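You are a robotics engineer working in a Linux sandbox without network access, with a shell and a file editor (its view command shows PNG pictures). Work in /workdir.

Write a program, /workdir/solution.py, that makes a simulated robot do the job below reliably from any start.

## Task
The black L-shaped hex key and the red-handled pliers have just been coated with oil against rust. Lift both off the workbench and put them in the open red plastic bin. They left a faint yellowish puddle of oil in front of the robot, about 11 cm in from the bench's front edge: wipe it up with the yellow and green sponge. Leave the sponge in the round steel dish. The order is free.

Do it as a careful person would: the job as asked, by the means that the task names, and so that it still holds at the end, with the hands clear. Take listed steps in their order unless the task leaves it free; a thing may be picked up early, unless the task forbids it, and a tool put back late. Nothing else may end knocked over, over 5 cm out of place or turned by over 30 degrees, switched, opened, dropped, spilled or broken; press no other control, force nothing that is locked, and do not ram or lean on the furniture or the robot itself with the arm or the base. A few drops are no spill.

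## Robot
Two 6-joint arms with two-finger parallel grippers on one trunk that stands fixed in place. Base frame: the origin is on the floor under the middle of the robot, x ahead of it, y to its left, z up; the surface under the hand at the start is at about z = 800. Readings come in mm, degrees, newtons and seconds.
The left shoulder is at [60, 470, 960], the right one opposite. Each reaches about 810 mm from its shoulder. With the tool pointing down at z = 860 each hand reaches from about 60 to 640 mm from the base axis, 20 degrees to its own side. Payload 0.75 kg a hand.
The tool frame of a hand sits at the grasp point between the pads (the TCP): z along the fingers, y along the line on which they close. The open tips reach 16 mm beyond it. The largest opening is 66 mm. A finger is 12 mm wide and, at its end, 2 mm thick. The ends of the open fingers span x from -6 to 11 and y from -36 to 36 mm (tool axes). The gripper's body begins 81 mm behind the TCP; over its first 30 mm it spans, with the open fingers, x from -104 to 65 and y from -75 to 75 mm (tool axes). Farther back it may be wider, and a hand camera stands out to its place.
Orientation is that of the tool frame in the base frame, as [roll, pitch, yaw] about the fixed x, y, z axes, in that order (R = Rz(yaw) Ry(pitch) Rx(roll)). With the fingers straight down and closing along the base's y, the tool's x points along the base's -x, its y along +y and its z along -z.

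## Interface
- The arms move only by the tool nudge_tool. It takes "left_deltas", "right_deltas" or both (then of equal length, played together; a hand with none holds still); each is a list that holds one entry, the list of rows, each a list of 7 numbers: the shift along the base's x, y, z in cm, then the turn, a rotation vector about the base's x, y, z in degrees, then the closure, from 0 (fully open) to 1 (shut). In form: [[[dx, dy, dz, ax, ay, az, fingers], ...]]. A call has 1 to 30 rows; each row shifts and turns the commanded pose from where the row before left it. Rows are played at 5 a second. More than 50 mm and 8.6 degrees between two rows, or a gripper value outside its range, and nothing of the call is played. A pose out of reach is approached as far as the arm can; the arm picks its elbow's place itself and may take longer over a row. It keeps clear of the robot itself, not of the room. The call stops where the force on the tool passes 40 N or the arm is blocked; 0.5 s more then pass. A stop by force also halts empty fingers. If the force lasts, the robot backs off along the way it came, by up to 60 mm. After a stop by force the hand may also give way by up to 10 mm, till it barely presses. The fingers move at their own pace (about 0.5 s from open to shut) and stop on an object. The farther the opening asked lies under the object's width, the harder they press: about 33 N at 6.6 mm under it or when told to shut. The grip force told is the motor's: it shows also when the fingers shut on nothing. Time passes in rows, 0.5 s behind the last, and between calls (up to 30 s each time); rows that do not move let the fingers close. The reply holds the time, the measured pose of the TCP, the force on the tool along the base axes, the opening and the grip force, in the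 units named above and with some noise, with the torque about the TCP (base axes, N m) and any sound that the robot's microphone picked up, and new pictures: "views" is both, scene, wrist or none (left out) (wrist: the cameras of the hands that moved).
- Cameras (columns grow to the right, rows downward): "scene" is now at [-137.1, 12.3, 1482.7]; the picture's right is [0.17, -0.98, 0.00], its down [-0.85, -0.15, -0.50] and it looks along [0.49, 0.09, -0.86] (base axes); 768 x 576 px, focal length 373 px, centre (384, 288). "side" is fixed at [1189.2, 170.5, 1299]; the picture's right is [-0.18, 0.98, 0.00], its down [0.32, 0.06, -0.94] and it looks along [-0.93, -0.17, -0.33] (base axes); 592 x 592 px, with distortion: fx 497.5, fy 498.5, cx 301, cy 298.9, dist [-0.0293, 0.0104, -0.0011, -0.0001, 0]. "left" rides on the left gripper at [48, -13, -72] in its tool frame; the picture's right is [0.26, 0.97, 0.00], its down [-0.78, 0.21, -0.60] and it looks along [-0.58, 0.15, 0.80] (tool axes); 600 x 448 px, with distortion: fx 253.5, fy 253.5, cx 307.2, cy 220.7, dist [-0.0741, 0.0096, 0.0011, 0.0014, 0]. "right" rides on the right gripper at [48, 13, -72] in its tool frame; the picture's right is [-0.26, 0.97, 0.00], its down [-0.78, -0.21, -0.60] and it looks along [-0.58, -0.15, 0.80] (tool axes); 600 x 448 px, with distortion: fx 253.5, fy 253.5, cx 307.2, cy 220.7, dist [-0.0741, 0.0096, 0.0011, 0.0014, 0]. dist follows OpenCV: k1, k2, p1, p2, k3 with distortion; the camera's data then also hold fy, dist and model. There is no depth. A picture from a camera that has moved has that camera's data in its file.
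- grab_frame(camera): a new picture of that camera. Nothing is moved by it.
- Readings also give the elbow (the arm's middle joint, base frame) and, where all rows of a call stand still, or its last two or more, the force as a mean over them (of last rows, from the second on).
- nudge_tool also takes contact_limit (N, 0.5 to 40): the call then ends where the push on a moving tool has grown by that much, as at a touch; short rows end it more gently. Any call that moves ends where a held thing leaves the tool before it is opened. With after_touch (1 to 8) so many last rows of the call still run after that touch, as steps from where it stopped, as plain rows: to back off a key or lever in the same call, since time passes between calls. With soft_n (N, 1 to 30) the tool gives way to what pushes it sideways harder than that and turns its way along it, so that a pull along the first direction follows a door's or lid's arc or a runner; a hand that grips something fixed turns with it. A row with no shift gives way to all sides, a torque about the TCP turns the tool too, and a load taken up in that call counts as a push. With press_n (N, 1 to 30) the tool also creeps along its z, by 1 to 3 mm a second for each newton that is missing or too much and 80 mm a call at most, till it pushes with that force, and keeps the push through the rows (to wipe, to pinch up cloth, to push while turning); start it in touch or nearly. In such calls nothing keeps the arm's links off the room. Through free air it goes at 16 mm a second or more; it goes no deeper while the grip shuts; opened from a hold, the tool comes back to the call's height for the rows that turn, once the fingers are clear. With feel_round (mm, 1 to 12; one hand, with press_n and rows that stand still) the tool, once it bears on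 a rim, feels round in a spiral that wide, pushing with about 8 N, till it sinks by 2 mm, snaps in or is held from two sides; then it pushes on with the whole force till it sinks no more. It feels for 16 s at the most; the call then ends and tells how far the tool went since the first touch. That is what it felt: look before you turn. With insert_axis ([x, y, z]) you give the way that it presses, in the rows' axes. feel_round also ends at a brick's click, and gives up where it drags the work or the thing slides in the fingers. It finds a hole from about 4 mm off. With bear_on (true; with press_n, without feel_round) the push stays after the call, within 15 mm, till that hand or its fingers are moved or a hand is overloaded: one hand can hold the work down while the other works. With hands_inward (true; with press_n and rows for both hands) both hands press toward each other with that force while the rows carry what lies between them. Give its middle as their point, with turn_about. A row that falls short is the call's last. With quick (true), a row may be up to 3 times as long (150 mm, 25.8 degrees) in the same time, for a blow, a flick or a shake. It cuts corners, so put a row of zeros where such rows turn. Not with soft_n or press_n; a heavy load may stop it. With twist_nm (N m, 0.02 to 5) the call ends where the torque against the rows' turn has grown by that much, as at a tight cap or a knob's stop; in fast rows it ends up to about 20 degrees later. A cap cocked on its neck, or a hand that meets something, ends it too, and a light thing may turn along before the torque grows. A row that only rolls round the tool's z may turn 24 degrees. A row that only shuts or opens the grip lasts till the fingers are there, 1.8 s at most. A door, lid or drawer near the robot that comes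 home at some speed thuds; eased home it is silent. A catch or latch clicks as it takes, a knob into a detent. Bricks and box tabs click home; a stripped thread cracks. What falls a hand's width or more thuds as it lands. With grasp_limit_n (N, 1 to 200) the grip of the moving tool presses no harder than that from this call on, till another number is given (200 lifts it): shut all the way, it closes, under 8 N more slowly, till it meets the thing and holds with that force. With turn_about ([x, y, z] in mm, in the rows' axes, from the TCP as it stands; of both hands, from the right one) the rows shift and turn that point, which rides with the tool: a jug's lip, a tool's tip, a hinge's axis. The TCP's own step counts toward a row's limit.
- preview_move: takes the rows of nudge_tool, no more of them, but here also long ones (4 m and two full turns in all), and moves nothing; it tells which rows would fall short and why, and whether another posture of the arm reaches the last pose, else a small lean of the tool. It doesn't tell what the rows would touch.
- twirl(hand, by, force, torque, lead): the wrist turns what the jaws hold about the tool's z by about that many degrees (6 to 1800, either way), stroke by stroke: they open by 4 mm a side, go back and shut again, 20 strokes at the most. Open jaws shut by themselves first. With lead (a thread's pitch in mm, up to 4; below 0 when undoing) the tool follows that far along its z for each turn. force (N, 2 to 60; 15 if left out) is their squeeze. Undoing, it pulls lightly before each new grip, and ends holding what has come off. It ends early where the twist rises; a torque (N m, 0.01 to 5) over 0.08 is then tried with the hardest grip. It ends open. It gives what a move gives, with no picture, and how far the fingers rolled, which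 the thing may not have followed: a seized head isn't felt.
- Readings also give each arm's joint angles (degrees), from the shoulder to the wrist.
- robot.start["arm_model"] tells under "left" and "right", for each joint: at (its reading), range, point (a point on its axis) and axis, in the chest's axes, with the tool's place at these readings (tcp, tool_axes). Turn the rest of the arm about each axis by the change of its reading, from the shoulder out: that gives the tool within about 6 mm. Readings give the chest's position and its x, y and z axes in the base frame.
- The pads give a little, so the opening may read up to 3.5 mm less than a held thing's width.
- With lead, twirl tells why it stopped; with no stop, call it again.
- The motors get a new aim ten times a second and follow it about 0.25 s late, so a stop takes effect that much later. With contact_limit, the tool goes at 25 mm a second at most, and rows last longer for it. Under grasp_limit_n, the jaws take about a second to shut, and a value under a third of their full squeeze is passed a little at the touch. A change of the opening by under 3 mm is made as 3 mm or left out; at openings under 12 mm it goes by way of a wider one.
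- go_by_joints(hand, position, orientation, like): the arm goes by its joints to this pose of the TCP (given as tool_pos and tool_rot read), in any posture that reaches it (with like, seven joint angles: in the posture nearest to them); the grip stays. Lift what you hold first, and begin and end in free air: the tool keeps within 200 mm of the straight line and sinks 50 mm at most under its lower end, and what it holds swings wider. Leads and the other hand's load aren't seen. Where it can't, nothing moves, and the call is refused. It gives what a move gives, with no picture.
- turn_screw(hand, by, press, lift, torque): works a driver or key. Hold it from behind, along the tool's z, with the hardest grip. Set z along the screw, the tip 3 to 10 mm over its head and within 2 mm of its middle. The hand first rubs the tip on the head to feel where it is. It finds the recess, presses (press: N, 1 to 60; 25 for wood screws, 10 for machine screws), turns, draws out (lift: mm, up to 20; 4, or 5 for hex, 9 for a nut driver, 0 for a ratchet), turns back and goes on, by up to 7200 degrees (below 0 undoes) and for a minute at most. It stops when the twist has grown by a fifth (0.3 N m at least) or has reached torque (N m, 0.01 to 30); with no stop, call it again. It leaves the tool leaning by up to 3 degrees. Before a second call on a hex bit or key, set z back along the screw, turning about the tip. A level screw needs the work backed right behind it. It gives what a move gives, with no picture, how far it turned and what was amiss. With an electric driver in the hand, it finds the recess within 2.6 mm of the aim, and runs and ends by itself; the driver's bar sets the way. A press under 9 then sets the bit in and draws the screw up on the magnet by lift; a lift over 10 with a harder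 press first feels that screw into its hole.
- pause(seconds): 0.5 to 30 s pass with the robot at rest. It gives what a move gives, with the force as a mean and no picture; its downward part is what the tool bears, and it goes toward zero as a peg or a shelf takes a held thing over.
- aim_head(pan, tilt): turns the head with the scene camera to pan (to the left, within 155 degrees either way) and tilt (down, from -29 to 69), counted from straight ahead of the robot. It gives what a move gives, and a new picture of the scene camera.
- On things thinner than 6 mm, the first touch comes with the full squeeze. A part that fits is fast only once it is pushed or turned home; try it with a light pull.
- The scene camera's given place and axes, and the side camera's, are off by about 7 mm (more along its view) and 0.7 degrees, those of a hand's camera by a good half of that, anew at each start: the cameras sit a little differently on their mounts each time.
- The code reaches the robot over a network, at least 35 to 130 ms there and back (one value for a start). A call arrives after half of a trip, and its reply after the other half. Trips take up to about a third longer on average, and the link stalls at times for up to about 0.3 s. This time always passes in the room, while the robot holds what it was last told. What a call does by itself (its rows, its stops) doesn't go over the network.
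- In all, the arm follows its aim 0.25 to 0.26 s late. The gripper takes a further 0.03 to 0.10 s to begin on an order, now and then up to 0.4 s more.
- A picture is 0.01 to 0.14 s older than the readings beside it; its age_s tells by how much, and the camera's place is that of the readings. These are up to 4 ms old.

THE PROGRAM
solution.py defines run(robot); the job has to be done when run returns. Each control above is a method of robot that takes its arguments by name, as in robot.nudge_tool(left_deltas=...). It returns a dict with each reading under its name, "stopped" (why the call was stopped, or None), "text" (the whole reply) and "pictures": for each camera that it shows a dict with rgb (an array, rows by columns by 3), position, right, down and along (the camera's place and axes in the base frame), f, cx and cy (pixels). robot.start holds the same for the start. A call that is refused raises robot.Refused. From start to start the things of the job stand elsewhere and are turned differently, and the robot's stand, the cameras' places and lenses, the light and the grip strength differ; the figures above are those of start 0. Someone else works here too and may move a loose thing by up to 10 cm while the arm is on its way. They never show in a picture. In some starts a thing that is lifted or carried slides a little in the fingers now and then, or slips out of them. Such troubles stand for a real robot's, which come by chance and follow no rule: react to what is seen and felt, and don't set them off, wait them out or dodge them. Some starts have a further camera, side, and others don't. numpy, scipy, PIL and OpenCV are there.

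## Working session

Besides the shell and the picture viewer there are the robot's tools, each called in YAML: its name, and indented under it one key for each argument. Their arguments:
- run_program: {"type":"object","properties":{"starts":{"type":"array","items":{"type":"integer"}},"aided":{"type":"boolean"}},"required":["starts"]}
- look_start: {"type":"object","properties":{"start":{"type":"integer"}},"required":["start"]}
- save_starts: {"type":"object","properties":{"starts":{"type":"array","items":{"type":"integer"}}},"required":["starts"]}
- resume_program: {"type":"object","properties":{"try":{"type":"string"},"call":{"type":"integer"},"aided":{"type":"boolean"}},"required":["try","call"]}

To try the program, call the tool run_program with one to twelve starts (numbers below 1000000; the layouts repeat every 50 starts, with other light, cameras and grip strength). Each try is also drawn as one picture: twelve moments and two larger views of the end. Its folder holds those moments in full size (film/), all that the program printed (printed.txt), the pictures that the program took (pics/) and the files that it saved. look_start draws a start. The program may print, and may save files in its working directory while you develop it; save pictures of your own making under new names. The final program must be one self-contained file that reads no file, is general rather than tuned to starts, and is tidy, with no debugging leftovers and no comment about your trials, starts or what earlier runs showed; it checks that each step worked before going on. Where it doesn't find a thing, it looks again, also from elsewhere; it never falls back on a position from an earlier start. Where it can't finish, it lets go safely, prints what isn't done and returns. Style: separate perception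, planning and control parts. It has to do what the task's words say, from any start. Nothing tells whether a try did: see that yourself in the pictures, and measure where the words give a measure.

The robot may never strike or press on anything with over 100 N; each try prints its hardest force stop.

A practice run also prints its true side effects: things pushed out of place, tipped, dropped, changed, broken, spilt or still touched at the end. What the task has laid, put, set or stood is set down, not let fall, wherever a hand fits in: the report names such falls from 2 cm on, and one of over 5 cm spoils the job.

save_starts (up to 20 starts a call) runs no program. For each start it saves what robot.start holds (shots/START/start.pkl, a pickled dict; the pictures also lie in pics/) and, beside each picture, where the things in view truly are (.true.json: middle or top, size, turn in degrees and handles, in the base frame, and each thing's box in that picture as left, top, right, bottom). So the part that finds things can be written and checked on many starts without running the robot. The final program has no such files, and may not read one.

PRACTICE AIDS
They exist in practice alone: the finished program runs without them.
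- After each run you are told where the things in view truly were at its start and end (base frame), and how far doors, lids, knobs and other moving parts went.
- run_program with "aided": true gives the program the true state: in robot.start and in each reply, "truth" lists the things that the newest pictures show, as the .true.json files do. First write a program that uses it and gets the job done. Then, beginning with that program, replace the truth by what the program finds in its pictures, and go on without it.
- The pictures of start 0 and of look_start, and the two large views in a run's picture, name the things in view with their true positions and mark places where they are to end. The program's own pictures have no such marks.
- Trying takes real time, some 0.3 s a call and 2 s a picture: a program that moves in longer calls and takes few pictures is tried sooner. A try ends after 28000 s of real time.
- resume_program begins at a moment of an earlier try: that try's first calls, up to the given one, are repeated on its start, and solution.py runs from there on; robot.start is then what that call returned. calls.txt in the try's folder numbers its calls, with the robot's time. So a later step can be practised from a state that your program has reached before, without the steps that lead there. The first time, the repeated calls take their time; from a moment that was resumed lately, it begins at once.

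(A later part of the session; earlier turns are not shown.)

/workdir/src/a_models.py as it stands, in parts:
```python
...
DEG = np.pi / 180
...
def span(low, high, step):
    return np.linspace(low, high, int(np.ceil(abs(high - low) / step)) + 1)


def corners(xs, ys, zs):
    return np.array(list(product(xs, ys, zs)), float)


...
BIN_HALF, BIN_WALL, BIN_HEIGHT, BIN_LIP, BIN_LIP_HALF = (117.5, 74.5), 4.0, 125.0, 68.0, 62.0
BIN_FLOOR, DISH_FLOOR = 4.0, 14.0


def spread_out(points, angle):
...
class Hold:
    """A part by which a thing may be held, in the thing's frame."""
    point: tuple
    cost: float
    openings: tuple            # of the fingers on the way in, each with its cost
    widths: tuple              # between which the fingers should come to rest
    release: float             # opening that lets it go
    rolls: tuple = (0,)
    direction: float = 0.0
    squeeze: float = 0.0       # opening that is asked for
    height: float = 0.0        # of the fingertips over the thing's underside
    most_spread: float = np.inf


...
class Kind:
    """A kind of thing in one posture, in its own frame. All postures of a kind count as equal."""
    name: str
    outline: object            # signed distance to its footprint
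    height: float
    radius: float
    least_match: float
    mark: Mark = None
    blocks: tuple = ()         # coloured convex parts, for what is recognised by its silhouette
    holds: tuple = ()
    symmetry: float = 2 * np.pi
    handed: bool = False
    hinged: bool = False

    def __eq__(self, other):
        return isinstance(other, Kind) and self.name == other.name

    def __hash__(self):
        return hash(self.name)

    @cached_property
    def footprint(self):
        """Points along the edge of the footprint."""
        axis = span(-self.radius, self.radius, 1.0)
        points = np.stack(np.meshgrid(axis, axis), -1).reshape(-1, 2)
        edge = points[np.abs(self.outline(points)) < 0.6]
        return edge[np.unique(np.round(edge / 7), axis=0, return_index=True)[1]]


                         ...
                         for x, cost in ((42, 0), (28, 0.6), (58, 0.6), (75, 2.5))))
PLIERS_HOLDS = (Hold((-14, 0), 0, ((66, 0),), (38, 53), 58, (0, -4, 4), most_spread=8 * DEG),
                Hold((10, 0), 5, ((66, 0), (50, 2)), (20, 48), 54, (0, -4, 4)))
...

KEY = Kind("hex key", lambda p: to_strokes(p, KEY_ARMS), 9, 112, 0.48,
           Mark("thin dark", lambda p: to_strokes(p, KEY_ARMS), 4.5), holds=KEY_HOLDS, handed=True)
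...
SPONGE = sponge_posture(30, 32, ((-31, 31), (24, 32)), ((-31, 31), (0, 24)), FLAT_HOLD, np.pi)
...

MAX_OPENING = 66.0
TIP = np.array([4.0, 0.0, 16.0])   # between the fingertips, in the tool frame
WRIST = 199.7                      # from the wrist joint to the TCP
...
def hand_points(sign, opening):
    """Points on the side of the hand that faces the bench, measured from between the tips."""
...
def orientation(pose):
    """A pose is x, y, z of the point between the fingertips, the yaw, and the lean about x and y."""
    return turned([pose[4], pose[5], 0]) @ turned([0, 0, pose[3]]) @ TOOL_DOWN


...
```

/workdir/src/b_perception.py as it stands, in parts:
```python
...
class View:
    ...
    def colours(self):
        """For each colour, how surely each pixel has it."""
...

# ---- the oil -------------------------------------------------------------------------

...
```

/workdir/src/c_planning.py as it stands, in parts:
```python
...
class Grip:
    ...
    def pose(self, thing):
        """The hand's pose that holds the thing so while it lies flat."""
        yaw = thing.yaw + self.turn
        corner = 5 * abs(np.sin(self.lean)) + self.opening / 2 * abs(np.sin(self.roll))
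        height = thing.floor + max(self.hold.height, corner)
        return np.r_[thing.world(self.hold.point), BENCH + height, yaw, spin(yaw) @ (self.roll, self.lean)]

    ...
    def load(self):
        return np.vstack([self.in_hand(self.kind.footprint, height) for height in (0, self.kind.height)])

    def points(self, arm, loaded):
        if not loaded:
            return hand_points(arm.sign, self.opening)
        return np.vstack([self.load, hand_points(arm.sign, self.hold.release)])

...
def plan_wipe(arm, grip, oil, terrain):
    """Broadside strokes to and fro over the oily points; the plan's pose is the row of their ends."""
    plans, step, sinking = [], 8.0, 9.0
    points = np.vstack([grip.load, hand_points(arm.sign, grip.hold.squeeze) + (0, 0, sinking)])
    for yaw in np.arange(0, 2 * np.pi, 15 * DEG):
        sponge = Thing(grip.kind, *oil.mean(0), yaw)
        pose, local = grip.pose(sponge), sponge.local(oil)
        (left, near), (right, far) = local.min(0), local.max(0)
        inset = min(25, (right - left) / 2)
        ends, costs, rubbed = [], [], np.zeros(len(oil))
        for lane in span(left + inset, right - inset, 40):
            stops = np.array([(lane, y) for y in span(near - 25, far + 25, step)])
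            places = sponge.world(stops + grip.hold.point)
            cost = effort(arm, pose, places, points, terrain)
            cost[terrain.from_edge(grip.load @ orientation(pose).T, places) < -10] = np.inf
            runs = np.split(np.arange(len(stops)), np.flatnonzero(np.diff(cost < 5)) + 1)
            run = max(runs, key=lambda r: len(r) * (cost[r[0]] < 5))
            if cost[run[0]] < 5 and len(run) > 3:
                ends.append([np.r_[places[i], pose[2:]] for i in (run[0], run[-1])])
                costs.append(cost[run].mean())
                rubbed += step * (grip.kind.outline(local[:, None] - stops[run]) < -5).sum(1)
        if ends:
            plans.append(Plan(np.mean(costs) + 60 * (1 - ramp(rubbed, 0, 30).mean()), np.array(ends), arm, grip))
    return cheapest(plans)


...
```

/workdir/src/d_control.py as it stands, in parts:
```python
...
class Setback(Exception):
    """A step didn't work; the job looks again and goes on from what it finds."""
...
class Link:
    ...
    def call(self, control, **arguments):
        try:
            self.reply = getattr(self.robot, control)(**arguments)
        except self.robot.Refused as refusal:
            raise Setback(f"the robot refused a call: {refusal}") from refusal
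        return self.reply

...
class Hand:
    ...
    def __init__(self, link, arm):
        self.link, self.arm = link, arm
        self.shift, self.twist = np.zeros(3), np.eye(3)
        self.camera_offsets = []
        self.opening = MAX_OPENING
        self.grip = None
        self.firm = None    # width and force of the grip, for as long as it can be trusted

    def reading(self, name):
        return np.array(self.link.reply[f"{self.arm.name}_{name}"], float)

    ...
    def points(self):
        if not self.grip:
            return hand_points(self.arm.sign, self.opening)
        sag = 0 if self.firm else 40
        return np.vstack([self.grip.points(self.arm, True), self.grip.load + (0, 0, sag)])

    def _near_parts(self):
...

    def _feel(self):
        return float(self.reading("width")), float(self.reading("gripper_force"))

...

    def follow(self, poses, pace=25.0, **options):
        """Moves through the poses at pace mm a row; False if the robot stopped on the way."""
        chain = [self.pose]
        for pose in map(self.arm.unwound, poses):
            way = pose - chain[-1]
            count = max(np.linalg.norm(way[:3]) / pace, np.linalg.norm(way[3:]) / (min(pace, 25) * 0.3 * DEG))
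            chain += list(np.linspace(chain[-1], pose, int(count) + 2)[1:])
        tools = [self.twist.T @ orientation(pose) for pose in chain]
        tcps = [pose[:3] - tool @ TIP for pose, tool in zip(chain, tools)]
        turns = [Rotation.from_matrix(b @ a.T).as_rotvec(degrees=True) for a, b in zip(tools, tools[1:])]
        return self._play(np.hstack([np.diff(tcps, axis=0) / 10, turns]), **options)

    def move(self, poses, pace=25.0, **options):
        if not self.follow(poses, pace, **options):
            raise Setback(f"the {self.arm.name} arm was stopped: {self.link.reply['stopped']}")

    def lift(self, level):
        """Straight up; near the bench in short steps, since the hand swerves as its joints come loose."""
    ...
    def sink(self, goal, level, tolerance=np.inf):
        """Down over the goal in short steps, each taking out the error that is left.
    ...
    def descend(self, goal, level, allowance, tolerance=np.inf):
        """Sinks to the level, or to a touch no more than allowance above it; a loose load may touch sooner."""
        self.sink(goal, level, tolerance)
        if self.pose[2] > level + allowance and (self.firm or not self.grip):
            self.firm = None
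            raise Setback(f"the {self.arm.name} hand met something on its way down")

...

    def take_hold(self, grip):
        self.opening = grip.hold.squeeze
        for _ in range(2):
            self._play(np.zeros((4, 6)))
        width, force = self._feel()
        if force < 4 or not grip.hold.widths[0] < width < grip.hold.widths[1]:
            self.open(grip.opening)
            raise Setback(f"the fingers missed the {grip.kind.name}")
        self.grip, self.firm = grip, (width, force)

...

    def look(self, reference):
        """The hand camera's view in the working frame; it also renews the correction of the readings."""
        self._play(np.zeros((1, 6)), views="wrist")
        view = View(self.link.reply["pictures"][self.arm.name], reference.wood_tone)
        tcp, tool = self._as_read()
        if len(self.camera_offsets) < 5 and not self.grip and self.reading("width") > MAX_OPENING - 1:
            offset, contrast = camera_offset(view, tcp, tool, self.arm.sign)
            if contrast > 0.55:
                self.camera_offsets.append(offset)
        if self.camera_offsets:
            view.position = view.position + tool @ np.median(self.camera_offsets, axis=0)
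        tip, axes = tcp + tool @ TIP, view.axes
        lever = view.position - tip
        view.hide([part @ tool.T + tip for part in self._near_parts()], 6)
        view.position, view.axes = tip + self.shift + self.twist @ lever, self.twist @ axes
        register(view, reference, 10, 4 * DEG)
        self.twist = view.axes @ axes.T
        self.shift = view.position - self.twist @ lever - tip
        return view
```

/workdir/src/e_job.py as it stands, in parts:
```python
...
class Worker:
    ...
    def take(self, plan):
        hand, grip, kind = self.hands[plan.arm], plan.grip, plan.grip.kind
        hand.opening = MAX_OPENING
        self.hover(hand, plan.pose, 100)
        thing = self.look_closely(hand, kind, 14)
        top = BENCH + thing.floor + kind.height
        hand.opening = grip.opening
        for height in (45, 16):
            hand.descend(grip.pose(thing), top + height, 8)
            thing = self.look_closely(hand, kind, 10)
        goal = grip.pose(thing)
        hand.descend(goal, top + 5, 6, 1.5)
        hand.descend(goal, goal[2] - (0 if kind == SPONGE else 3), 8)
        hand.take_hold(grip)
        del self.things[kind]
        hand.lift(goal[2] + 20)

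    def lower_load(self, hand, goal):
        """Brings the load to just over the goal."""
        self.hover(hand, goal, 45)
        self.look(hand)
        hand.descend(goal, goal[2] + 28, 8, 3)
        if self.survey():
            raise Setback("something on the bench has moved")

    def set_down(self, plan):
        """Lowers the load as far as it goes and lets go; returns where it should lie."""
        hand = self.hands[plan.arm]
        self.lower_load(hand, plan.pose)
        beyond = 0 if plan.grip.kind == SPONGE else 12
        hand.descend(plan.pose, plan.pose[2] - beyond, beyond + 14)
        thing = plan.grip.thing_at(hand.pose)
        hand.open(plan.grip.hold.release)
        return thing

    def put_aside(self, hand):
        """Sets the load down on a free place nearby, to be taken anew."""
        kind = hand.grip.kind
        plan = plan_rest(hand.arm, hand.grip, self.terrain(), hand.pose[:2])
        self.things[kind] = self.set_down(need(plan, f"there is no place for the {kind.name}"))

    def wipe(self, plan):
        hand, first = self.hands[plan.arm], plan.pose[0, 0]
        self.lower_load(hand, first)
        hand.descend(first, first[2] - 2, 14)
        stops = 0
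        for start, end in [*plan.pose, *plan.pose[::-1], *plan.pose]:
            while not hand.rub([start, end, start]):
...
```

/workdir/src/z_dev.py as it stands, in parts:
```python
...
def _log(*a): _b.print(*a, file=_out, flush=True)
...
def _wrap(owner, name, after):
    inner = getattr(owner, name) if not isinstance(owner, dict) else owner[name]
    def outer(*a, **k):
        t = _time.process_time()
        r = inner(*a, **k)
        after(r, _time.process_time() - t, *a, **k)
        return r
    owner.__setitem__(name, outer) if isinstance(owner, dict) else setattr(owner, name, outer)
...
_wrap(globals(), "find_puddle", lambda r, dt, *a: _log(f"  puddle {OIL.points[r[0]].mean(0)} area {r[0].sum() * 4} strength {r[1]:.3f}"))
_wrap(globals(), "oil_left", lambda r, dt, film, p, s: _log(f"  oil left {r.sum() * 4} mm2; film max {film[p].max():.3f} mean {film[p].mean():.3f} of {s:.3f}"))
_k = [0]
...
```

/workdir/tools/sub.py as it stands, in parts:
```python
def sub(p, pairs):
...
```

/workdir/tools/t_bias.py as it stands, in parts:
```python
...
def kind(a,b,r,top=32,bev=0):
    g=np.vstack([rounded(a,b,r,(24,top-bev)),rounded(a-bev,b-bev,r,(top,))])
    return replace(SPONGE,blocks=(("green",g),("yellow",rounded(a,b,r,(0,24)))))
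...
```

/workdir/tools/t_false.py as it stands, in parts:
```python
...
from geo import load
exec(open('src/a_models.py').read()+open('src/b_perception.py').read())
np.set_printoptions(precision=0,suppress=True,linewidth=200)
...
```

run_program:
  starts: [2]
  aided: true

```text
start 2: the program ran to its end; ended at 232 s after 168 calls; force stops 0; side effects: sponge was laid on the spill, not wiped over it; picture: runs/016_start2/film.png
truly, at the start (base frame, mm): hex key middle [522.0, 24.0, 805.0], turned -90.0 degrees; parts bin middle [342.0, 278.0, 862.0], turned -19.0 degrees; pliers middle [424.0, -84.0, 808.0], turned 86.0 degrees; sponge middle [362.0, -264.0, 816.0]; steel parts dish middle [551.0, -304.0, 821.0], turned 179.0 degrees; new pump inlet nut middle [611.0, -107.0, 937.0], turned to -0.0 degrees (shut 0.0, open 360.0)
truly, at the end (base frame, mm): hex key middle [522.0, 24.0, 805.0], turned -90.0 degrees; parts bin middle [342.0, 278.0, 862.0], turned -19.0 degrees; pliers middle [380.0, -17.0, 808.0], turned 121.0 degrees; sponge middle [362.0, -264.0, 816.0]; steel parts dish middle [551.0, -304.0, 821.0], turned 179.0 degrees; socket middle [619.0, 22.0, 813.0], turned -55.0 degrees; socket middle [615.0, 58.0, 813.0], turned -75.0 degrees; socket middle [619.0, 94.0, 813.0], turned -95.0 degrees; socket middle [615.0, 130.0, 813.0], turned -115.0 degrees; new pump inlet nut middle [611.0, -107.0, 937.0], turned to -0.0 degrees (shut 0.0, open 360.0); new pump middle [700.0, -100.0, 876.0], turned 110.0 degrees; right washer wheel middle [635.0, 437.0, 953.0], turned to 0.0 degrees (shut 0.0, open 360.0)
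truly, parts that move: new pump inlet nut turns from 0 (shut) to 360 (open) degrees: -0 at the start, -0 to -0 on the way, -0 at the end; right washer wheel turns from 0 (shut) to 360 (open) degrees: 0 at the start, 0 to 0 on the way, 0 at the end
x-14 | w48.3 g7.3 | z824 w48.3 g6.3 tilt 10 [808.0, 853.0] mid 831.0 handle 824.0 | z833 w48.3 g6.8 tilt 10 [818.0, 863.0] mid 840.0 handle 833.0
x-24 | w51.8 g5.4 | z818 w49.7 g4.8 tilt 1 [816.0, 835.0] mid 826.0 handle 825.0 | z831 w49.7 g5.1 tilt 1 [830.0, 850.0] mid 840.0 handle 839.0
x-34 | w52.0 g7.7 | z816 w52.0 g6.6 tilt 1 [816.0, 834.0] mid 825.0 handle 824.0 | z829 w52.0 g6.9 tilt 0 [829.0, 846.0] mid 837.0 handle 837.0
x-44 | w59.8 g3.9 | z819 w53.8 g7.0 tilt 11 [797.0, 845.0] mid 821.0 handle 828.0 | z831 w53.8 g6.6 tilt 17 [797.0, 863.0] mid 830.0 handle 841.0
x-4 | w49.9 g4.5 | z817 w46.9 g5.7 tilt 12 [797.0, 849.0] mid 823.0 handle 815.0 | z829 w46.9 g5.5 tilt 20 [797.0, 871.0] mid 834.0 handle 820.0
```

```bash
cd /workdir && cp -r src src_v010 && python3 - <<'P'
import sys; sys.path.insert(0,'tools')
from sub import sub
sub('src/a_models.py',[
('''    squeeze: float = 0.0       # opening that is asked for
''','''    force: float = FULL_FORCE
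'''),
('''BIN_FLOOR, DISH_FLOOR = 4.0, 14.0
''','''BIN_FLOOR, DISH_FLOOR = 4.0, 14.0
MAX_OPENING, FULL_FORCE = 66.0, 200.0
'''),
('''MAX_OPENING = 66.0
TIP =''','''TIP ='''),
(('PLIERS_HOLDS = ','KEY = Kind'),'''PLIERS_HOLDS = (Hold((-27, 0), 0, ((66, 0),), (42, 56), 61, (0, -4, 4), most_spread=5 * DEG),    # where they balance
                Hold((-14, 0), 4, ((66, 0),), (38, 53), 58, (0, -4, 4), most_spread=9 * DEG),
                Hold((10, 0), 9, ((66, 0), (50, 2)), (20, 48), 54, (0, -4, 4)))
FLAT_HOLD = Hold((0, 0), 0, ((66, 0),), (42, 60), 66, force=7, height=9)    # a hard squeeze would roll the sponge over
EDGE_HOLD = Hold((0, 0), 0, ((54, 0),), (12, 34), 60, force=7, height=20)

'''),
])
sub('src/c_planning.py',[
('hand_points(arm.sign, grip.hold.squeeze) + (0, 0, sinking)','hand_points(arm.sign, grip.hold.widths[1]) + (0, 0, sinking)'),
('plans, step, sinking = [], 8.0, 9.0','plans, step, sinking = [], 8.0, 6.0'),
('''    def points(self, arm, loaded):
''','''    @cached_property
    def dangling(self):
        """About where the load's long end would hang if it swung between the fingers."""
        return corners((-30, 30), (-20, 20), (0.75 * np.abs(self.load[:, 0]).max(),))

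    def points(self, arm, loaded):
'''),
])
sub('src/b_perception.py',[
('''# ---- the oil ---''','''def sponge_area(view):
    return (view.colours["green"] + view.colours["yellow"]).sum()


# ---- the oil ---'''),
])
sub('src/d_control.py',[
('''        self.firm = None    # width and force of the grip, for as long as it can be trusted
''','''        self.firm = None    # width of the grip, for as long as it can be trusted
'''),
('''        sag = 0 if self.firm else 40
        return np.vstack([self.grip.points(self.arm, True), self.grip.load + (0, 0, sag)])
''','''        return np.vstack([self.grip.points(self.arm, True), self.grip.dangling])
'''),
(('    def _feel(self):','    def follow('),'''    def _send(self, rows, **options):
        closure = float(1 - self.opening / MAX_OPENING)
        deltas = [[[*map(float, row), closure] for row in rows]]
        return self.link.call("nudge_tool", **{f"{self.arm.name}_deltas": deltas}, **options)["stopped"]

    def _check_grip(self):
        """Fingers that have lost their load close; those that were only loose for a moment don't."""
        def changed():
            return self.firm and abs(self.reading("width") - self.firm) > max(4, 1 + self.firm * self.grip.hold.give)

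        if changed() or self.reading("gripper_force") < 1.5 or self.link.reply["stopped"]:
            self._send(np.zeros((6, 6)))
        name = self.grip.kind.name
        if self.reading("width") < 3.5:
            self.grip = self.firm = None
            raise Setback(f"the {name} slipped out of the fingers")
        if changed():
            self.firm = None
            raise Setback(f"the {name} slid in the fingers")

    def _play(self, rows, **options):
        """False if the robot stopped before the last row."""
        self.stopped = next(filter(None, (self._send(rows[i:i + 30], **options) for i in range(0, len(rows), 30))), None)
        if self.grip:
            self._check_grip()
        return not self.stopped

'''),
('''arm was stopped: {self.link.reply['stopped']}")''','''arm was stopped: {self.stopped}")'''),
('''        self.grip = None
        self.firm = None    #''','''        self.stopped = None
        self.grip = None
        self.firm = None    #'''),
(('    def take_hold(','    def look('),'''    def shut(self, force):
        """Returns the width at which the fingers come to rest."""
        self.opening = 0.0
        for _ in range(2):
            self._play(np.zeros((4, 6)), grasp_limit_n=force)
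        return float(self.reading("width"))

    def take_hold(self, grip):
        width = self.shut(grip.hold.force)
        if grip.hold.widths[0] < width < grip.hold.widths[1]:
            self.grip, self.firm = grip, width
        return bool(self.grip)

    def open(self, opening):
        self.opening, self.grip, self.firm = opening, None, None
        self._play(np.zeros((4, 6)), grasp_limit_n=FULL_FORCE)

'''),
])
sub('src/d_control.py',[('max(4, 1 + self.firm * self.grip.hold.give)','self.grip.hold.give')])
sub('src/a_models.py',[('''    force: float = FULL_FORCE
''','''    force: float = FULL_FORCE
    give: float = 4.0          # by which the width may change while the thing sits well
'''),('force=7, height=9)    # a hard squeeze would roll the sponge over','force=7, give=10, height=9)   # squeezed hard, it rolls over'),('force=7, height=20','force=7, give=10, height=20')])
sub('src/e_job.py',[
(('''        goal = grip.pose(thing)
        hand.descend(goal, top + 5''','    def lower_load('),'''        goal = grip.pose(thing)
        if kind == SPONGE:
            self.straddle(hand, grip, goal, top)
        else:
            hand.descend(goal, top + 5, 6, 1.5)
            hand.descend(goal, goal[2] - 3, 8)
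        if not hand.take_hold(grip):
            self.let_go(hand, grip)
            raise Setback(f"the fingers missed the {kind.name}")
        del self.things[kind]
        hand.lift(goal[2] + 20)

    def straddle(self, hand, grip, goal, top):
        """The sponge all but fills the open fingers, so they go in a little way and centre it first."""
        goal = goal + np.r_[orientation(goal)[:, 1] * hand.arm.sign * SPONGE_BIAS, 0, 0, 0]
        hand.descend(goal, top + 5, 6, 1.2)
        hand.descend(goal, top - 7, 8)
        hand.open(grip.opening - 8)
        hand.open(grip.opening)
        centred = hand.pose
        for level in span(centred[2], goal[2], 9)[1:]:
            hand.sink(centred, level)

    def let_go(self, hand, grip):
        """Opens the hand. A tilted sponge may stay wedged in it; a hard squeeze then turns it on its edge."""
        spot = hand.pose
        hand.open(grip.hold.release)
        for _ in range(3 * (grip.kind == SPONGE)):
            before = sponge_area(self.look(hand))
            hand.lift(spot[2] + 25)
            if sponge_area(self.look(hand)) < 0.88 * before:
                break
            hand.shut(FULL_FORCE)
            hand.sink(spot, spot[2] + 8)
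            hand.open(MAX_OPENING)

'''),
('''        hand.open(plan.grip.hold.release)
        return thing''','''        self.let_go(hand, plan.grip)
        return thing'''),
('''was stopped: {self.link.reply['stopped']}")''','''was stopped: {hand.stopped}")'''),
])
sub('src/b_perception.py',[('''def sponge_area(view):''','''SPONGE_BIAS = 1.3    # a hand's camera sees the sponge this much too far to the camera's own side


def sponge_area(view):''')])
sub('src/z_dev.py',[('''_wrap(globals(), "oil_left"''','''_wrap(globals(), "sponge_area", lambda r, dt, v: _log(f"  sponge area {r:.0f}"))
_wrap(globals(), "oil_left"''')])
P
./build.sh z_dev; cat tools/t_plan.py
```

```text
import sys,time
sys.path.insert(0,'tools')
from geo import load
exec("\n".join(open(f'src/{p}.py').read() for p in ['a_models','b_perception','c_planning']))
np.set_printoptions(precision=0,suppress=True,linewidth=200)
def fg(p):
    if not p: return 'NONE'
    g=p.grip; return f"{p.arm.name[0]} {g.hold.point} t{g.turn/DEG:.0f} l{g.lean/DEG:.0f} r{g.roll/DEG:.0f} o{g.opening} c{p.cost:.1f}"
def things_of(T):
    c=T['sponge']['corners']; e=np.diff(np.array(c)[:3,:2],axis=0); e=e[np.argmax(np.linalg.norm(e,axis=1))]
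    out={}
    for k,n,loc,yaw,side in ((BIN,'parts bin',(0,0),T['parts bin']['yaw']-90,1),(KEY,'hex key',(53,16.5),T['hex key']['yaw']+90,-1),(PLIERS,'pliers',(-17,-7),T['pliers']['yaw'],1),(SPONGE,'sponge',(0,0),np.degrees(np.arctan2(e[1],e[0])),1),(DISH,'steel parts dish',(0,0),0,1)):
        t=Thing(k,0,0,yaw*DEG,side); out[k]=Thing(k,*(T[n]['centre'][:2]-t.world(loc)),yaw*DEG,side)
    return out
if __name__=='__main__':
  for s in map(int,sys.argv[1:]):
    d,T=load(s); th=things_of(T)
    v=View(d['pictures']['scene']); v.hide(th[BIN].solids(),8); ground=[front_edge(v),np.zeros(GROUND.shape,np.float32)]
    oil=th[PLIERS].world(np.array([-97,22])+Grid((0,0),40,5).points.reshape(-1,2)); oil=oil[np.linalg.norm(oil-oil.mean(0),axis=1)<42]
    out=f'{s:2d}'
    for kind in (KEY,PLIERS):
        t0=time.time(); thing=th.pop(kind); terrain=Terrain(*ground,th.values())
        picks=[p for arm in (LEFT,RIGHT) for p in plan_picks(arm,thing,terrain,9)]
        res=[(p,plan_delivery(p.arm,p.grip,th[BIN],terrain,thing.xy)) for p in picks]
        if not res: out+=' | NO PICK'; continue
        p,q=min(res,key=lambda r:r[0].cost+r[1].cost)
        out+=f" | {fg(p)} -> {q.cost:.1f} "+(f"{'bin' if th[BIN].distance(q.pose[:2])<0 else 'relay'} {q.pose[:3]} {q.pose[3:]/DEG}" if q else '')+f" {time.time()-t0:.0f}s"
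    t0=time.time(); thing=th.pop(SPONGE); terrain=Terrain(*ground,th.values())
    res=[(p,plan_wipe(p.arm,p.grip,oil,terrain),plan_dish(p.arm,p.grip,th[DISH],terrain)) for arm in (LEFT,RIGHT) for p in plan_picks(arm,thing,terrain,10)]
    p,w,q=min(res,key=lambda r:sum(x.cost for x in r))
    print(out,f"| {fg(p)} wipe {w.cost:.1f} dish {q.cost:.1f} {time.time()-t0:.0f}s",flush=True)
```

```bash
cd /workdir; ls; wc -l src/*.py solution.py; cat build.sh; cat src/a_models.py
```

```text
build.sh
pics
runs
shots
solution.py
src
src_v006
src_v009
src_v010
start0
tools
view
   369 src/a_models.py
   439 src/b_perception.py
   264 src/c_planning.py
   192 src/d_control.py
   377 src/e_job.py
    74 src/z_dev.py
    20 src/z_grip.py
    28 src/z_sponge.py
  1723 solution.py
  3486 total
#!/bin/bash
# build.sh [extra files]: concatenates the parts into solution.py
cd /workdir
python3 - "$@" <<'P'
import sys
parts=['a_models','b_perception','c_planning','d_control','e_job']
s="\n\n\n".join(open(f'src/{p}.py').read().strip('\n') for p in parts)+"\n"
for f in sys.argv[1:]: s+=open(f'src/{f}.py').read()
open('solution.py','w').write(s)
compile(s,'solution.py','exec')
P
"""Put the oiled hex key and pliers in the bin, wipe up the oil, leave the sponge in the dish.

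Lengths are in mm and angles in radians. The working frame is the base frame as the head
camera sees it: every hand picture is registered to the wood grain in the head's picture,
which tells where the hand really is.

Parts: models (shapes), perception, planning, control, and the job itself.
"""
from contextlib import suppress
from dataclasses import dataclass, replace
from functools import cached_property, lru_cache
from itertools import product

import cv2
import numpy as np
from scipy.ndimage import map_coordinates
from scipy.optimize import least_squares, minimize
from scipy.spatial import ConvexHull
from scipy.spatial.transform import Rotation

DEG = np.pi / 180


# ======================================================================================
# Models: the bench, the things and the hand
# ======================================================================================

BENCH = 800.0
PLATFORM_EDGE, PLATFORM_HEIGHT = 175.0, 40.0            # what the arms are mounted on
ZONE_MIDDLE, ZONE_HALF = (450.0, 0.0), (250.0, 560.0)   # where things are looked for


def spin(angle):
    c, s = np.cos(angle), np.sin(angle)
    return np.array([[c, -s], [s, c]])


def wrap(angle):
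    return (angle + np.pi) % (2 * np.pi) - np.pi


def turned(rotvec):
    return Rotation.from_rotvec(rotvec).as_matrix()


def span(low, high, step):
    return np.linspace(low, high, int(np.ceil(abs(high - low) / step)) + 1)


def corners(xs, ys, zs):
    return np.array(list(product(xs, ys, zs)), float)


def at_height(xy, height):
    return np.concatenate([xy, np.full(xy.shape[:-1] + (1,), BENCH + height)], -1)


def ramp(value, zero, one):
    return np.clip((value - zero) / (one - zero), 0, 1)


def to_strokes(points, strokes):
    """Signed distance from 2-D points to round-ended strokes (start, end, radius)."""
    distances = []
    for start, end, radius in strokes:
        way = np.subtract(end, start)
        along = np.clip((points - start) @ way / (way @ way), 0, 1)
        distances.append(np.linalg.norm(points - start - along[..., None] * way, axis=-1) - radius)
    return np.min(distances, axis=0)


def to_rectangle(points, half, rounding=0.0):
    out = np.abs(points) - np.array(half) + rounding
    return np.linalg.norm(np.maximum(out, 0), axis=-1) + np.minimum(out.max(-1), 0) - rounding


def both_sides(strokes):
    return strokes + [((a[0], -a[1]), (b[0], -b[1]), r) for a, b, r in strokes]


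PLIERS_GRIPS = both_sides([((-98, 20.5), (-68, 21), 6.3), ((-68, 21), (-40, 19.5), 6.3),
                           ((-40, 19.5), (-7, 14.5), 6.8)])
PLIERS_STEEL = both_sides([((0, 13), (18, 7), 3.5), ((24, 4), (52, 4), 8), ((52, 3), (68, 0), 5)])
PLIERS_HINGE, PLIERS_SPREAD = 31.0, 25 * DEG
KEY_ARMS = [((0, 0), (106, 0), 4.2), ((0, 0), (0, 33), 4.2)]
DISH_RADIUS, DISH_FLOOR_RADIUS = 75.0, 61.0
BIN_HALF, BIN_WALL, BIN_HEIGHT, BIN_LIP, BIN_LIP_HALF = (117.5, 74.5), 4.0, 125.0, 68.0, 62.0
BIN_FLOOR, DISH_FLOOR = 4.0, 14.0
MAX_OPENING, FULL_FORCE = 66.0, 200.0


def spread_out(points, angle):
    """Points of the pliers with the two halves turned apart about the hinge by the angle."""
    if not angle:
        return points
    x, y = points[..., 0] - PLIERS_HINGE, points[..., 1]
    bearing = np.maximum(np.arctan2(np.abs(y), np.abs(x)) + angle / 2, 0)
    ways = np.stack([np.sign(x) * np.cos(bearing), np.sign(y) * np.sin(bearing)], -1)
    return ways * np.hypot(x, y)[..., None] + (PLIERS_HINGE, 0)


def bin_faces():
    """The bin's floor and walls as quadrilaterals; its low end is at +x."""
    (a, b), top, lip, gap = np.array(BIN_HALF) - 1, BIN_HEIGHT, BIN_LIP, BIN_LIP_HALF
    c, d = a - 3, b - 2
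    faces = [[(-c, -d, 0), (c, -d, 0), (c, d, 0), (-c, d, 0)],
             [(-c, -d, 0), (-c, d, 0), (-a, b, top), (-a, -b, top)],
             [(c, -d, 0), (c, d, 0), (a, b, lip), (a, -b, lip)]]
    for s in (-1, 1):
        faces += [[(-c, s * d, 0), (c, s * d, 0), (a, s * b, top), (-a, s * b, top)],
                  [(a, s * gap, lip), (a, s * b, lip), (a, s * b, top), (a, s * gap, top)]]
    return np.array(faces, float)


@dataclass(frozen=True)
class Hold:
    """A part by which a thing may be held, in the thing's frame."""
    point: tuple
    cost: float
    openings: tuple            # of the fingers on the way in, each with its cost
    widths: tuple              # between which the fingers should come to rest
    release: float             # opening that lets it go
    rolls: tuple = (0,)
    direction: float = 0.0
    force: float = FULL_FORCE
    give: float = 4.0          # by which the width may change while the thing sits well
    height: float = 0.0        # of the fingertips over the thing's underside
    most_spread: float = np.inf


@dataclass(frozen=True)
class Mark:
    """The flat, coloured part by which a thing is recognised."""
    colour: str
    outline: object            # signed distance to it
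    height: float
    rim: float = 6.0           # width of the band round it that must not have the colour
    hollow: float = np.inf     # deeper than this inside, it may be covered


@dataclass(frozen=True, eq=False)
class Kind:
    """A kind of thing in one posture, in its own frame. All postures of a kind count as equal."""
    name: str
    outline: object            # signed distance to its footprint
    height: float
    radius: float
    least_match: float
    mark: Mark = None
    blocks: tuple = ()         # coloured convex parts, for what is recognised by its silhouette
    holds: tuple = ()
    symmetry: float = 2 * np.pi
    handed: bool = False
    hinged: bool = False

    def __eq__(self, other):
        return isinstance(other, Kind) and self.name == other.name

    def __hash__(self):
        return hash(self.name)

    @cached_property
    def footprint(self):
        """Points along the edge of the footprint."""
        axis = span(-self.radius, self.radius, 1.0)
        points = np.stack(np.meshgrid(axis, axis), -1).reshape(-1, 2)
        edge = points[np.abs(self.outline(points)) < 0.6]
        return edge[np.unique(np.round(edge / 7), axis=0, return_index=True)[1]]


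def slab(half_length, across, upward, rounding):
    """A block with rounded upright edges, from its extents."""
    middles = corners((rounding - half_length, half_length - rounding), np.add(across, (rounding, -rounding)), upward)
    arc = rounding * np.array([(np.cos(a), np.sin(a), 0) for a in np.arange(12) * 30 * DEG])
    points = (middles[:, None] + arc).reshape(-1, 3)
    return points[ConvexHull(points).vertices]


def sponge_posture(half_width, height, green, yellow, hold, symmetry):
    """The sponge lying one way; green and yellow are the extents of its layers across and upward."""
    rounding = half_width / 4.5
    blocks = (("green", slab(45.7, *green, rounding)), ("yellow", slab(45.7, *yellow, rounding)))
    holds = tuple(replace(hold, point=(x, 0), cost=abs(x) / 12) for x in (0, -12, 12))
    return Kind("sponge", lambda p: to_rectangle(p, (45, half_width), 6), height, 55, 0.4,
                blocks=blocks, holds=holds, symmetry=symmetry)


KEY_HOLD = Hold((0, 22), 6, ((38, 0), (24, 1.5)), (5, 13), 22, (0, -8, 8, -16, 16), direction=np.pi / 2)
KEY_HOLDS = (KEY_HOLD, *(replace(KEY_HOLD, point=(x, 0), cost=cost, direction=0)
                         for x, cost in ((42, 0), (28, 0.6), (58, 0.6), (75, 2.5))))
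PLIERS_HOLDS = (Hold((-27, 0), 0, ((66, 0),), (42, 56), 61, (0, -4, 4), most_spread=5 * DEG),    # where they balance
                Hold((-14, 0), 4, ((66, 0),), (38, 53), 58, (0, -4, 4), most_spread=9 * DEG),
                Hold((10, 0), 9, ((66, 0), (50, 2)), (20, 48), 54, (0, -4, 4)))
FLAT_HOLD = Hold((0, 0), 0, ((66, 0),), (42, 60), 66, force=7, give=10, height=9)   # squeezed hard, it rolls over
EDGE_HOLD = Hold((0, 0), 0, ((54, 0),), (12, 34), 60, force=7, give=10, height=20)

KEY = Kind("hex key", lambda p: to_strokes(p, KEY_ARMS), 9, 112, 0.48,
           Mark("thin dark", lambda p: to_strokes(p, KEY_ARMS), 4.5), holds=KEY_HOLDS, handed=True)
PLIERS = Kind("pliers", lambda p: to_strokes(p, PLIERS_GRIPS + PLIERS_STEEL), 17, 112, 0.3,
              Mark("red", lambda p: to_strokes(p, PLIERS_GRIPS), 8), holds=PLIERS_HOLDS, hinged=True)
PLIERS_ON_RED = replace(PLIERS, mark=Mark("steel", lambda p: to_strokes(p, PLIERS_STEEL), 8))
SPONGE = sponge_posture(30, 32, ((-31, 31), (24, 32)), ((-31, 31), (0, 24)), FLAT_HOLD, np.pi)
SPONGE_POSTURES = (SPONGE,
                   sponge_posture(30, 32, ((-31, 31), (0, 8)), ((-31, 31), (8, 32)), FLAT_HOLD, np.pi),
                   sponge_posture(16, 60, ((8, 16), (0, 60)), ((-16, 8), (0, 60)), EDGE_HOLD, 2 * np.pi))
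DISH = Kind("dish", lambda p: np.linalg.norm(p, axis=-1) - DISH_RADIUS, 42, 76, 0.5,
            Mark("steel", lambda p: np.linalg.norm(p, axis=-1) - DISH_RADIUS + 1, 42, rim=10, hollow=20), symmetry=0)
BIN = Kind("bin", lambda p: to_rectangle(p, BIN_HALF), BIN_HEIGHT, 140, 0.5,
           blocks=tuple(("red", face) for face in bin_faces()), symmetry=np.pi)


@dataclass(frozen=True)
class Thing:
    """A thing where it was seen; side is -1 for the hex key lying on its other face."""
    kind: Kind
    x: float
    y: float
    yaw: float
    side: int = 1
    floor: float = 0.0       # height of what it lies on
    spread: float = 0.0      # how far the pliers are open
    match: float = 1.0       # how well its visible part fits, up to 1
    visible: float = 1.0     # share of it that was in view

    @property
    def xy(self):
        return np.array([self.x, self.y])

    def world(self, local):
        return spread_out(np.asarray(local, float) * [1, self.side], self.spread) @ spin(self.yaw).T + self.xy

    def local(self, points):
        return spread_out((np.asarray(points)[..., :2] - self.xy) @ spin(self.yaw), -self.spread) * [1, self.side]

    def distance(self, points):
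        return self.kind.outline(self.local(points))

    def solids(self):
        """The thing as convex point sets."""
        if self.kind.blocks:
            return [np.c_[self.world(part[:, :2]), BENCH + self.floor + part[:, 2]] for _, part in self.kind.blocks]
        edge = self.world(self.kind.footprint)
        return [np.vstack([at_height(edge, self.floor + height) for height in (0, self.kind.height)])]

    def heights(self, points):
        """How high the thing stands over the bench at these points; both ends of the bin count as high."""
        depth = -self.distance(points)
        if self.kind is BIN:
            return (depth > 0) * np.maximum(BIN_FLOOR, BIN_HEIGHT * ramp(depth, 2 * BIN_WALL, BIN_WALL))
        if self.kind is DISH:
            return (depth > 0) * np.maximum(DISH_FLOOR, DISH.height * ramp(depth, DISH_RADIUS - DISH_FLOOR_RADIUS, 4))
        return (depth > 0) * self.kind.height

    def shift_from(self, other):
        """The farthest that any part of the thing lies from where it does in other."""
        turn = self.kind.symmetry
        angle = abs((self.yaw - other.yaw + turn / 2) % turn - turn / 2) if turn else 0.0
        angle += abs(self.spread - other.spread) / 2
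        flipped = 60.0 * (self.side != other.side or self.kind is not other.kind)
        return np.linalg.norm(self.xy - other.xy) + angle * self.kind.radius + flipped


TIP = np.array([4.0, 0.0, 16.0])   # between the fingertips, in the tool frame
WRIST = 199.7                      # from the wrist joint to the TCP
TOOL_DOWN = np.diag([-1.0, 1.0, -1.0])
# Cross-sections of a finger: z, least x, greatest x, thickness.
FINGER = [(16, -1, 9, 2), (-10, -10, 16, 11), (-35, -19, 23, 23), (-52, -25, 30, 27), (-77, -19, 22, 27)]
# Outline of the left hand's open fingertips as its camera sees them; the right is its mirror image.
TIP_OUTLINE = np.array([[(11.5, -43.0, 0.6), (9.2, -33.3, 16), (-0.6, -33.2, 16), (-2.0, -33, -21.7)],
                        [(11.5, 44.5, -5.9), (8.4, 33.0, 16), (-0.9, 32.7, 16), (-5.1, 33, -2.5)]])


def finger_parts(opening):
    parts = []
    for s in (-1, 1):
        rings = [corners((x0, x1), (s * opening / 2, s * (opening / 2 + t)), (z,)) for z, x0, x1, t in FINGER]
        parts += [np.vstack(pair) for pair in zip(rings, rings[1:])]
    return parts


def body_parts(sign):
    """Rail, plate, motor, the two camera housings and the wrist, as convex point sets."""
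    return [corners((-18, 18), (-76, 76), (-100, -77)),
            np.vstack([corners((-32, 32), (-30, 30), (-101, -97)), corners((-18, 18), (-76, 76), (-101,))]),
            corners((-64, 20), (-16, 16), (-135, -114)),
            corners((20, 65), (-27 * sign, -2 * sign), (-96, -71)),
            np.vstack([corners((x,), (-23, 23), (z,))
                       for x, z in ((-107, -96), (-119, -122), (-75, -141), (-62, -116))]),
            corners((-34, 34), (-34, 34), (-235, -140))]


def skin(part, step=8.0):
    """Points all over the surface of a convex part."""
    points = []
    for a, b, c in part[ConvexHull(part).simplices]:
        n = int(max(np.linalg.norm(a - b), np.linalg.norm(b - c), np.linalg.norm(c - a)) / step * 2) + 1
        points += [a + (b - a) * i / n + (c - a) * j / n for i in range(n + 1) for j in range(n + 1 - i)]
    points = np.vstack([part, points])
    keep = np.unique(np.round(points / step), axis=0, return_index=True)[1]
    return np.vstack([part, points[keep]])


@lru_cache(None)
def hand_points(sign, opening):
    """Points on the side of the hand that faces the bench, measured from between the tips."""
    points = [skin(part) for part in finger_parts(opening)]
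    for part in body_parts(sign):
        surface = skin(part)
        points += [part, surface[surface[:, 2] > part[:, 2].max() - 26]]
    points = np.vstack(points) - TIP
    return points[np.unique(np.round(points / 5), axis=0, return_index=True)[1]]


def orientation(pose):
    """A pose is x, y, z of the point between the fingertips, the yaw, and the lean about x and y."""
    return turned([pose[4], pose[5], 0]) @ turned([0, 0, pose[3]]) @ TOOL_DOWN


def as_pose(tip, tool):
    lean = np.cross([0, 0, 1], -tool[:, 2]) / np.sinc(np.arccos(np.clip(-tool[2, 2], -1, 1)) / np.pi)
    upright = turned(-lean) @ tool @ TOOL_DOWN
    return np.r_[tip, np.arctan2(upright[1, 0], upright[0, 0]), lean[:2]]


def at_level(pose, z):
    return np.r_[pose[:2], z, pose[3:]]


REACH, WRIST_ROLL = 585.0, 160 * DEG   # shoulder to wrist; yaw either way from straight out


@dataclass(frozen=True)
class Arm:
    name: str
    sign: int

    @property
    def shoulder(self):
        return np.array([60.0, 470.0 * self.sign, 960.0])

    @property
    def other(self):
        return RIGHT if self is LEFT else LEFT

    @property
    def parking(self):
        return np.array([265.0, 380.0 * self.sign, BENCH + 280, -25 * DEG * self.sign, 0, 0])

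    def wrist(self, tips, tool):
        """The wrist joint as seen from the shoulder."""
        return tips - tool @ (TIP + (0, 0, WRIST)) - self.shoulder

    def unwound(self, pose):
        """The pose with its yaw counted the way that the wrist can roll."""
        x, y, _ = self.wrist(pose[:3], orientation(pose))
        outward = np.arctan2(y, x)
        return np.r_[pose[:3], outward + wrap(pose[3] - outward), pose[4:]]

    def within_reach(self, pose):
        """The pose, leaning as far as it must to be reached."""
        pose = np.array(pose)
        for _ in range(8):
            wrist = self.wrist(pose[:3], orientation(pose))
            excess = np.clip(np.linalg.norm(wrist) - REACH, 0, 25)
            pose[4:] += excess / WRIST * np.array([wrist[1], -wrist[0]]) / np.linalg.norm(wrist[:2])
        return pose


LEFT, RIGHT = Arm("left", 1), Arm("right", -1)
```

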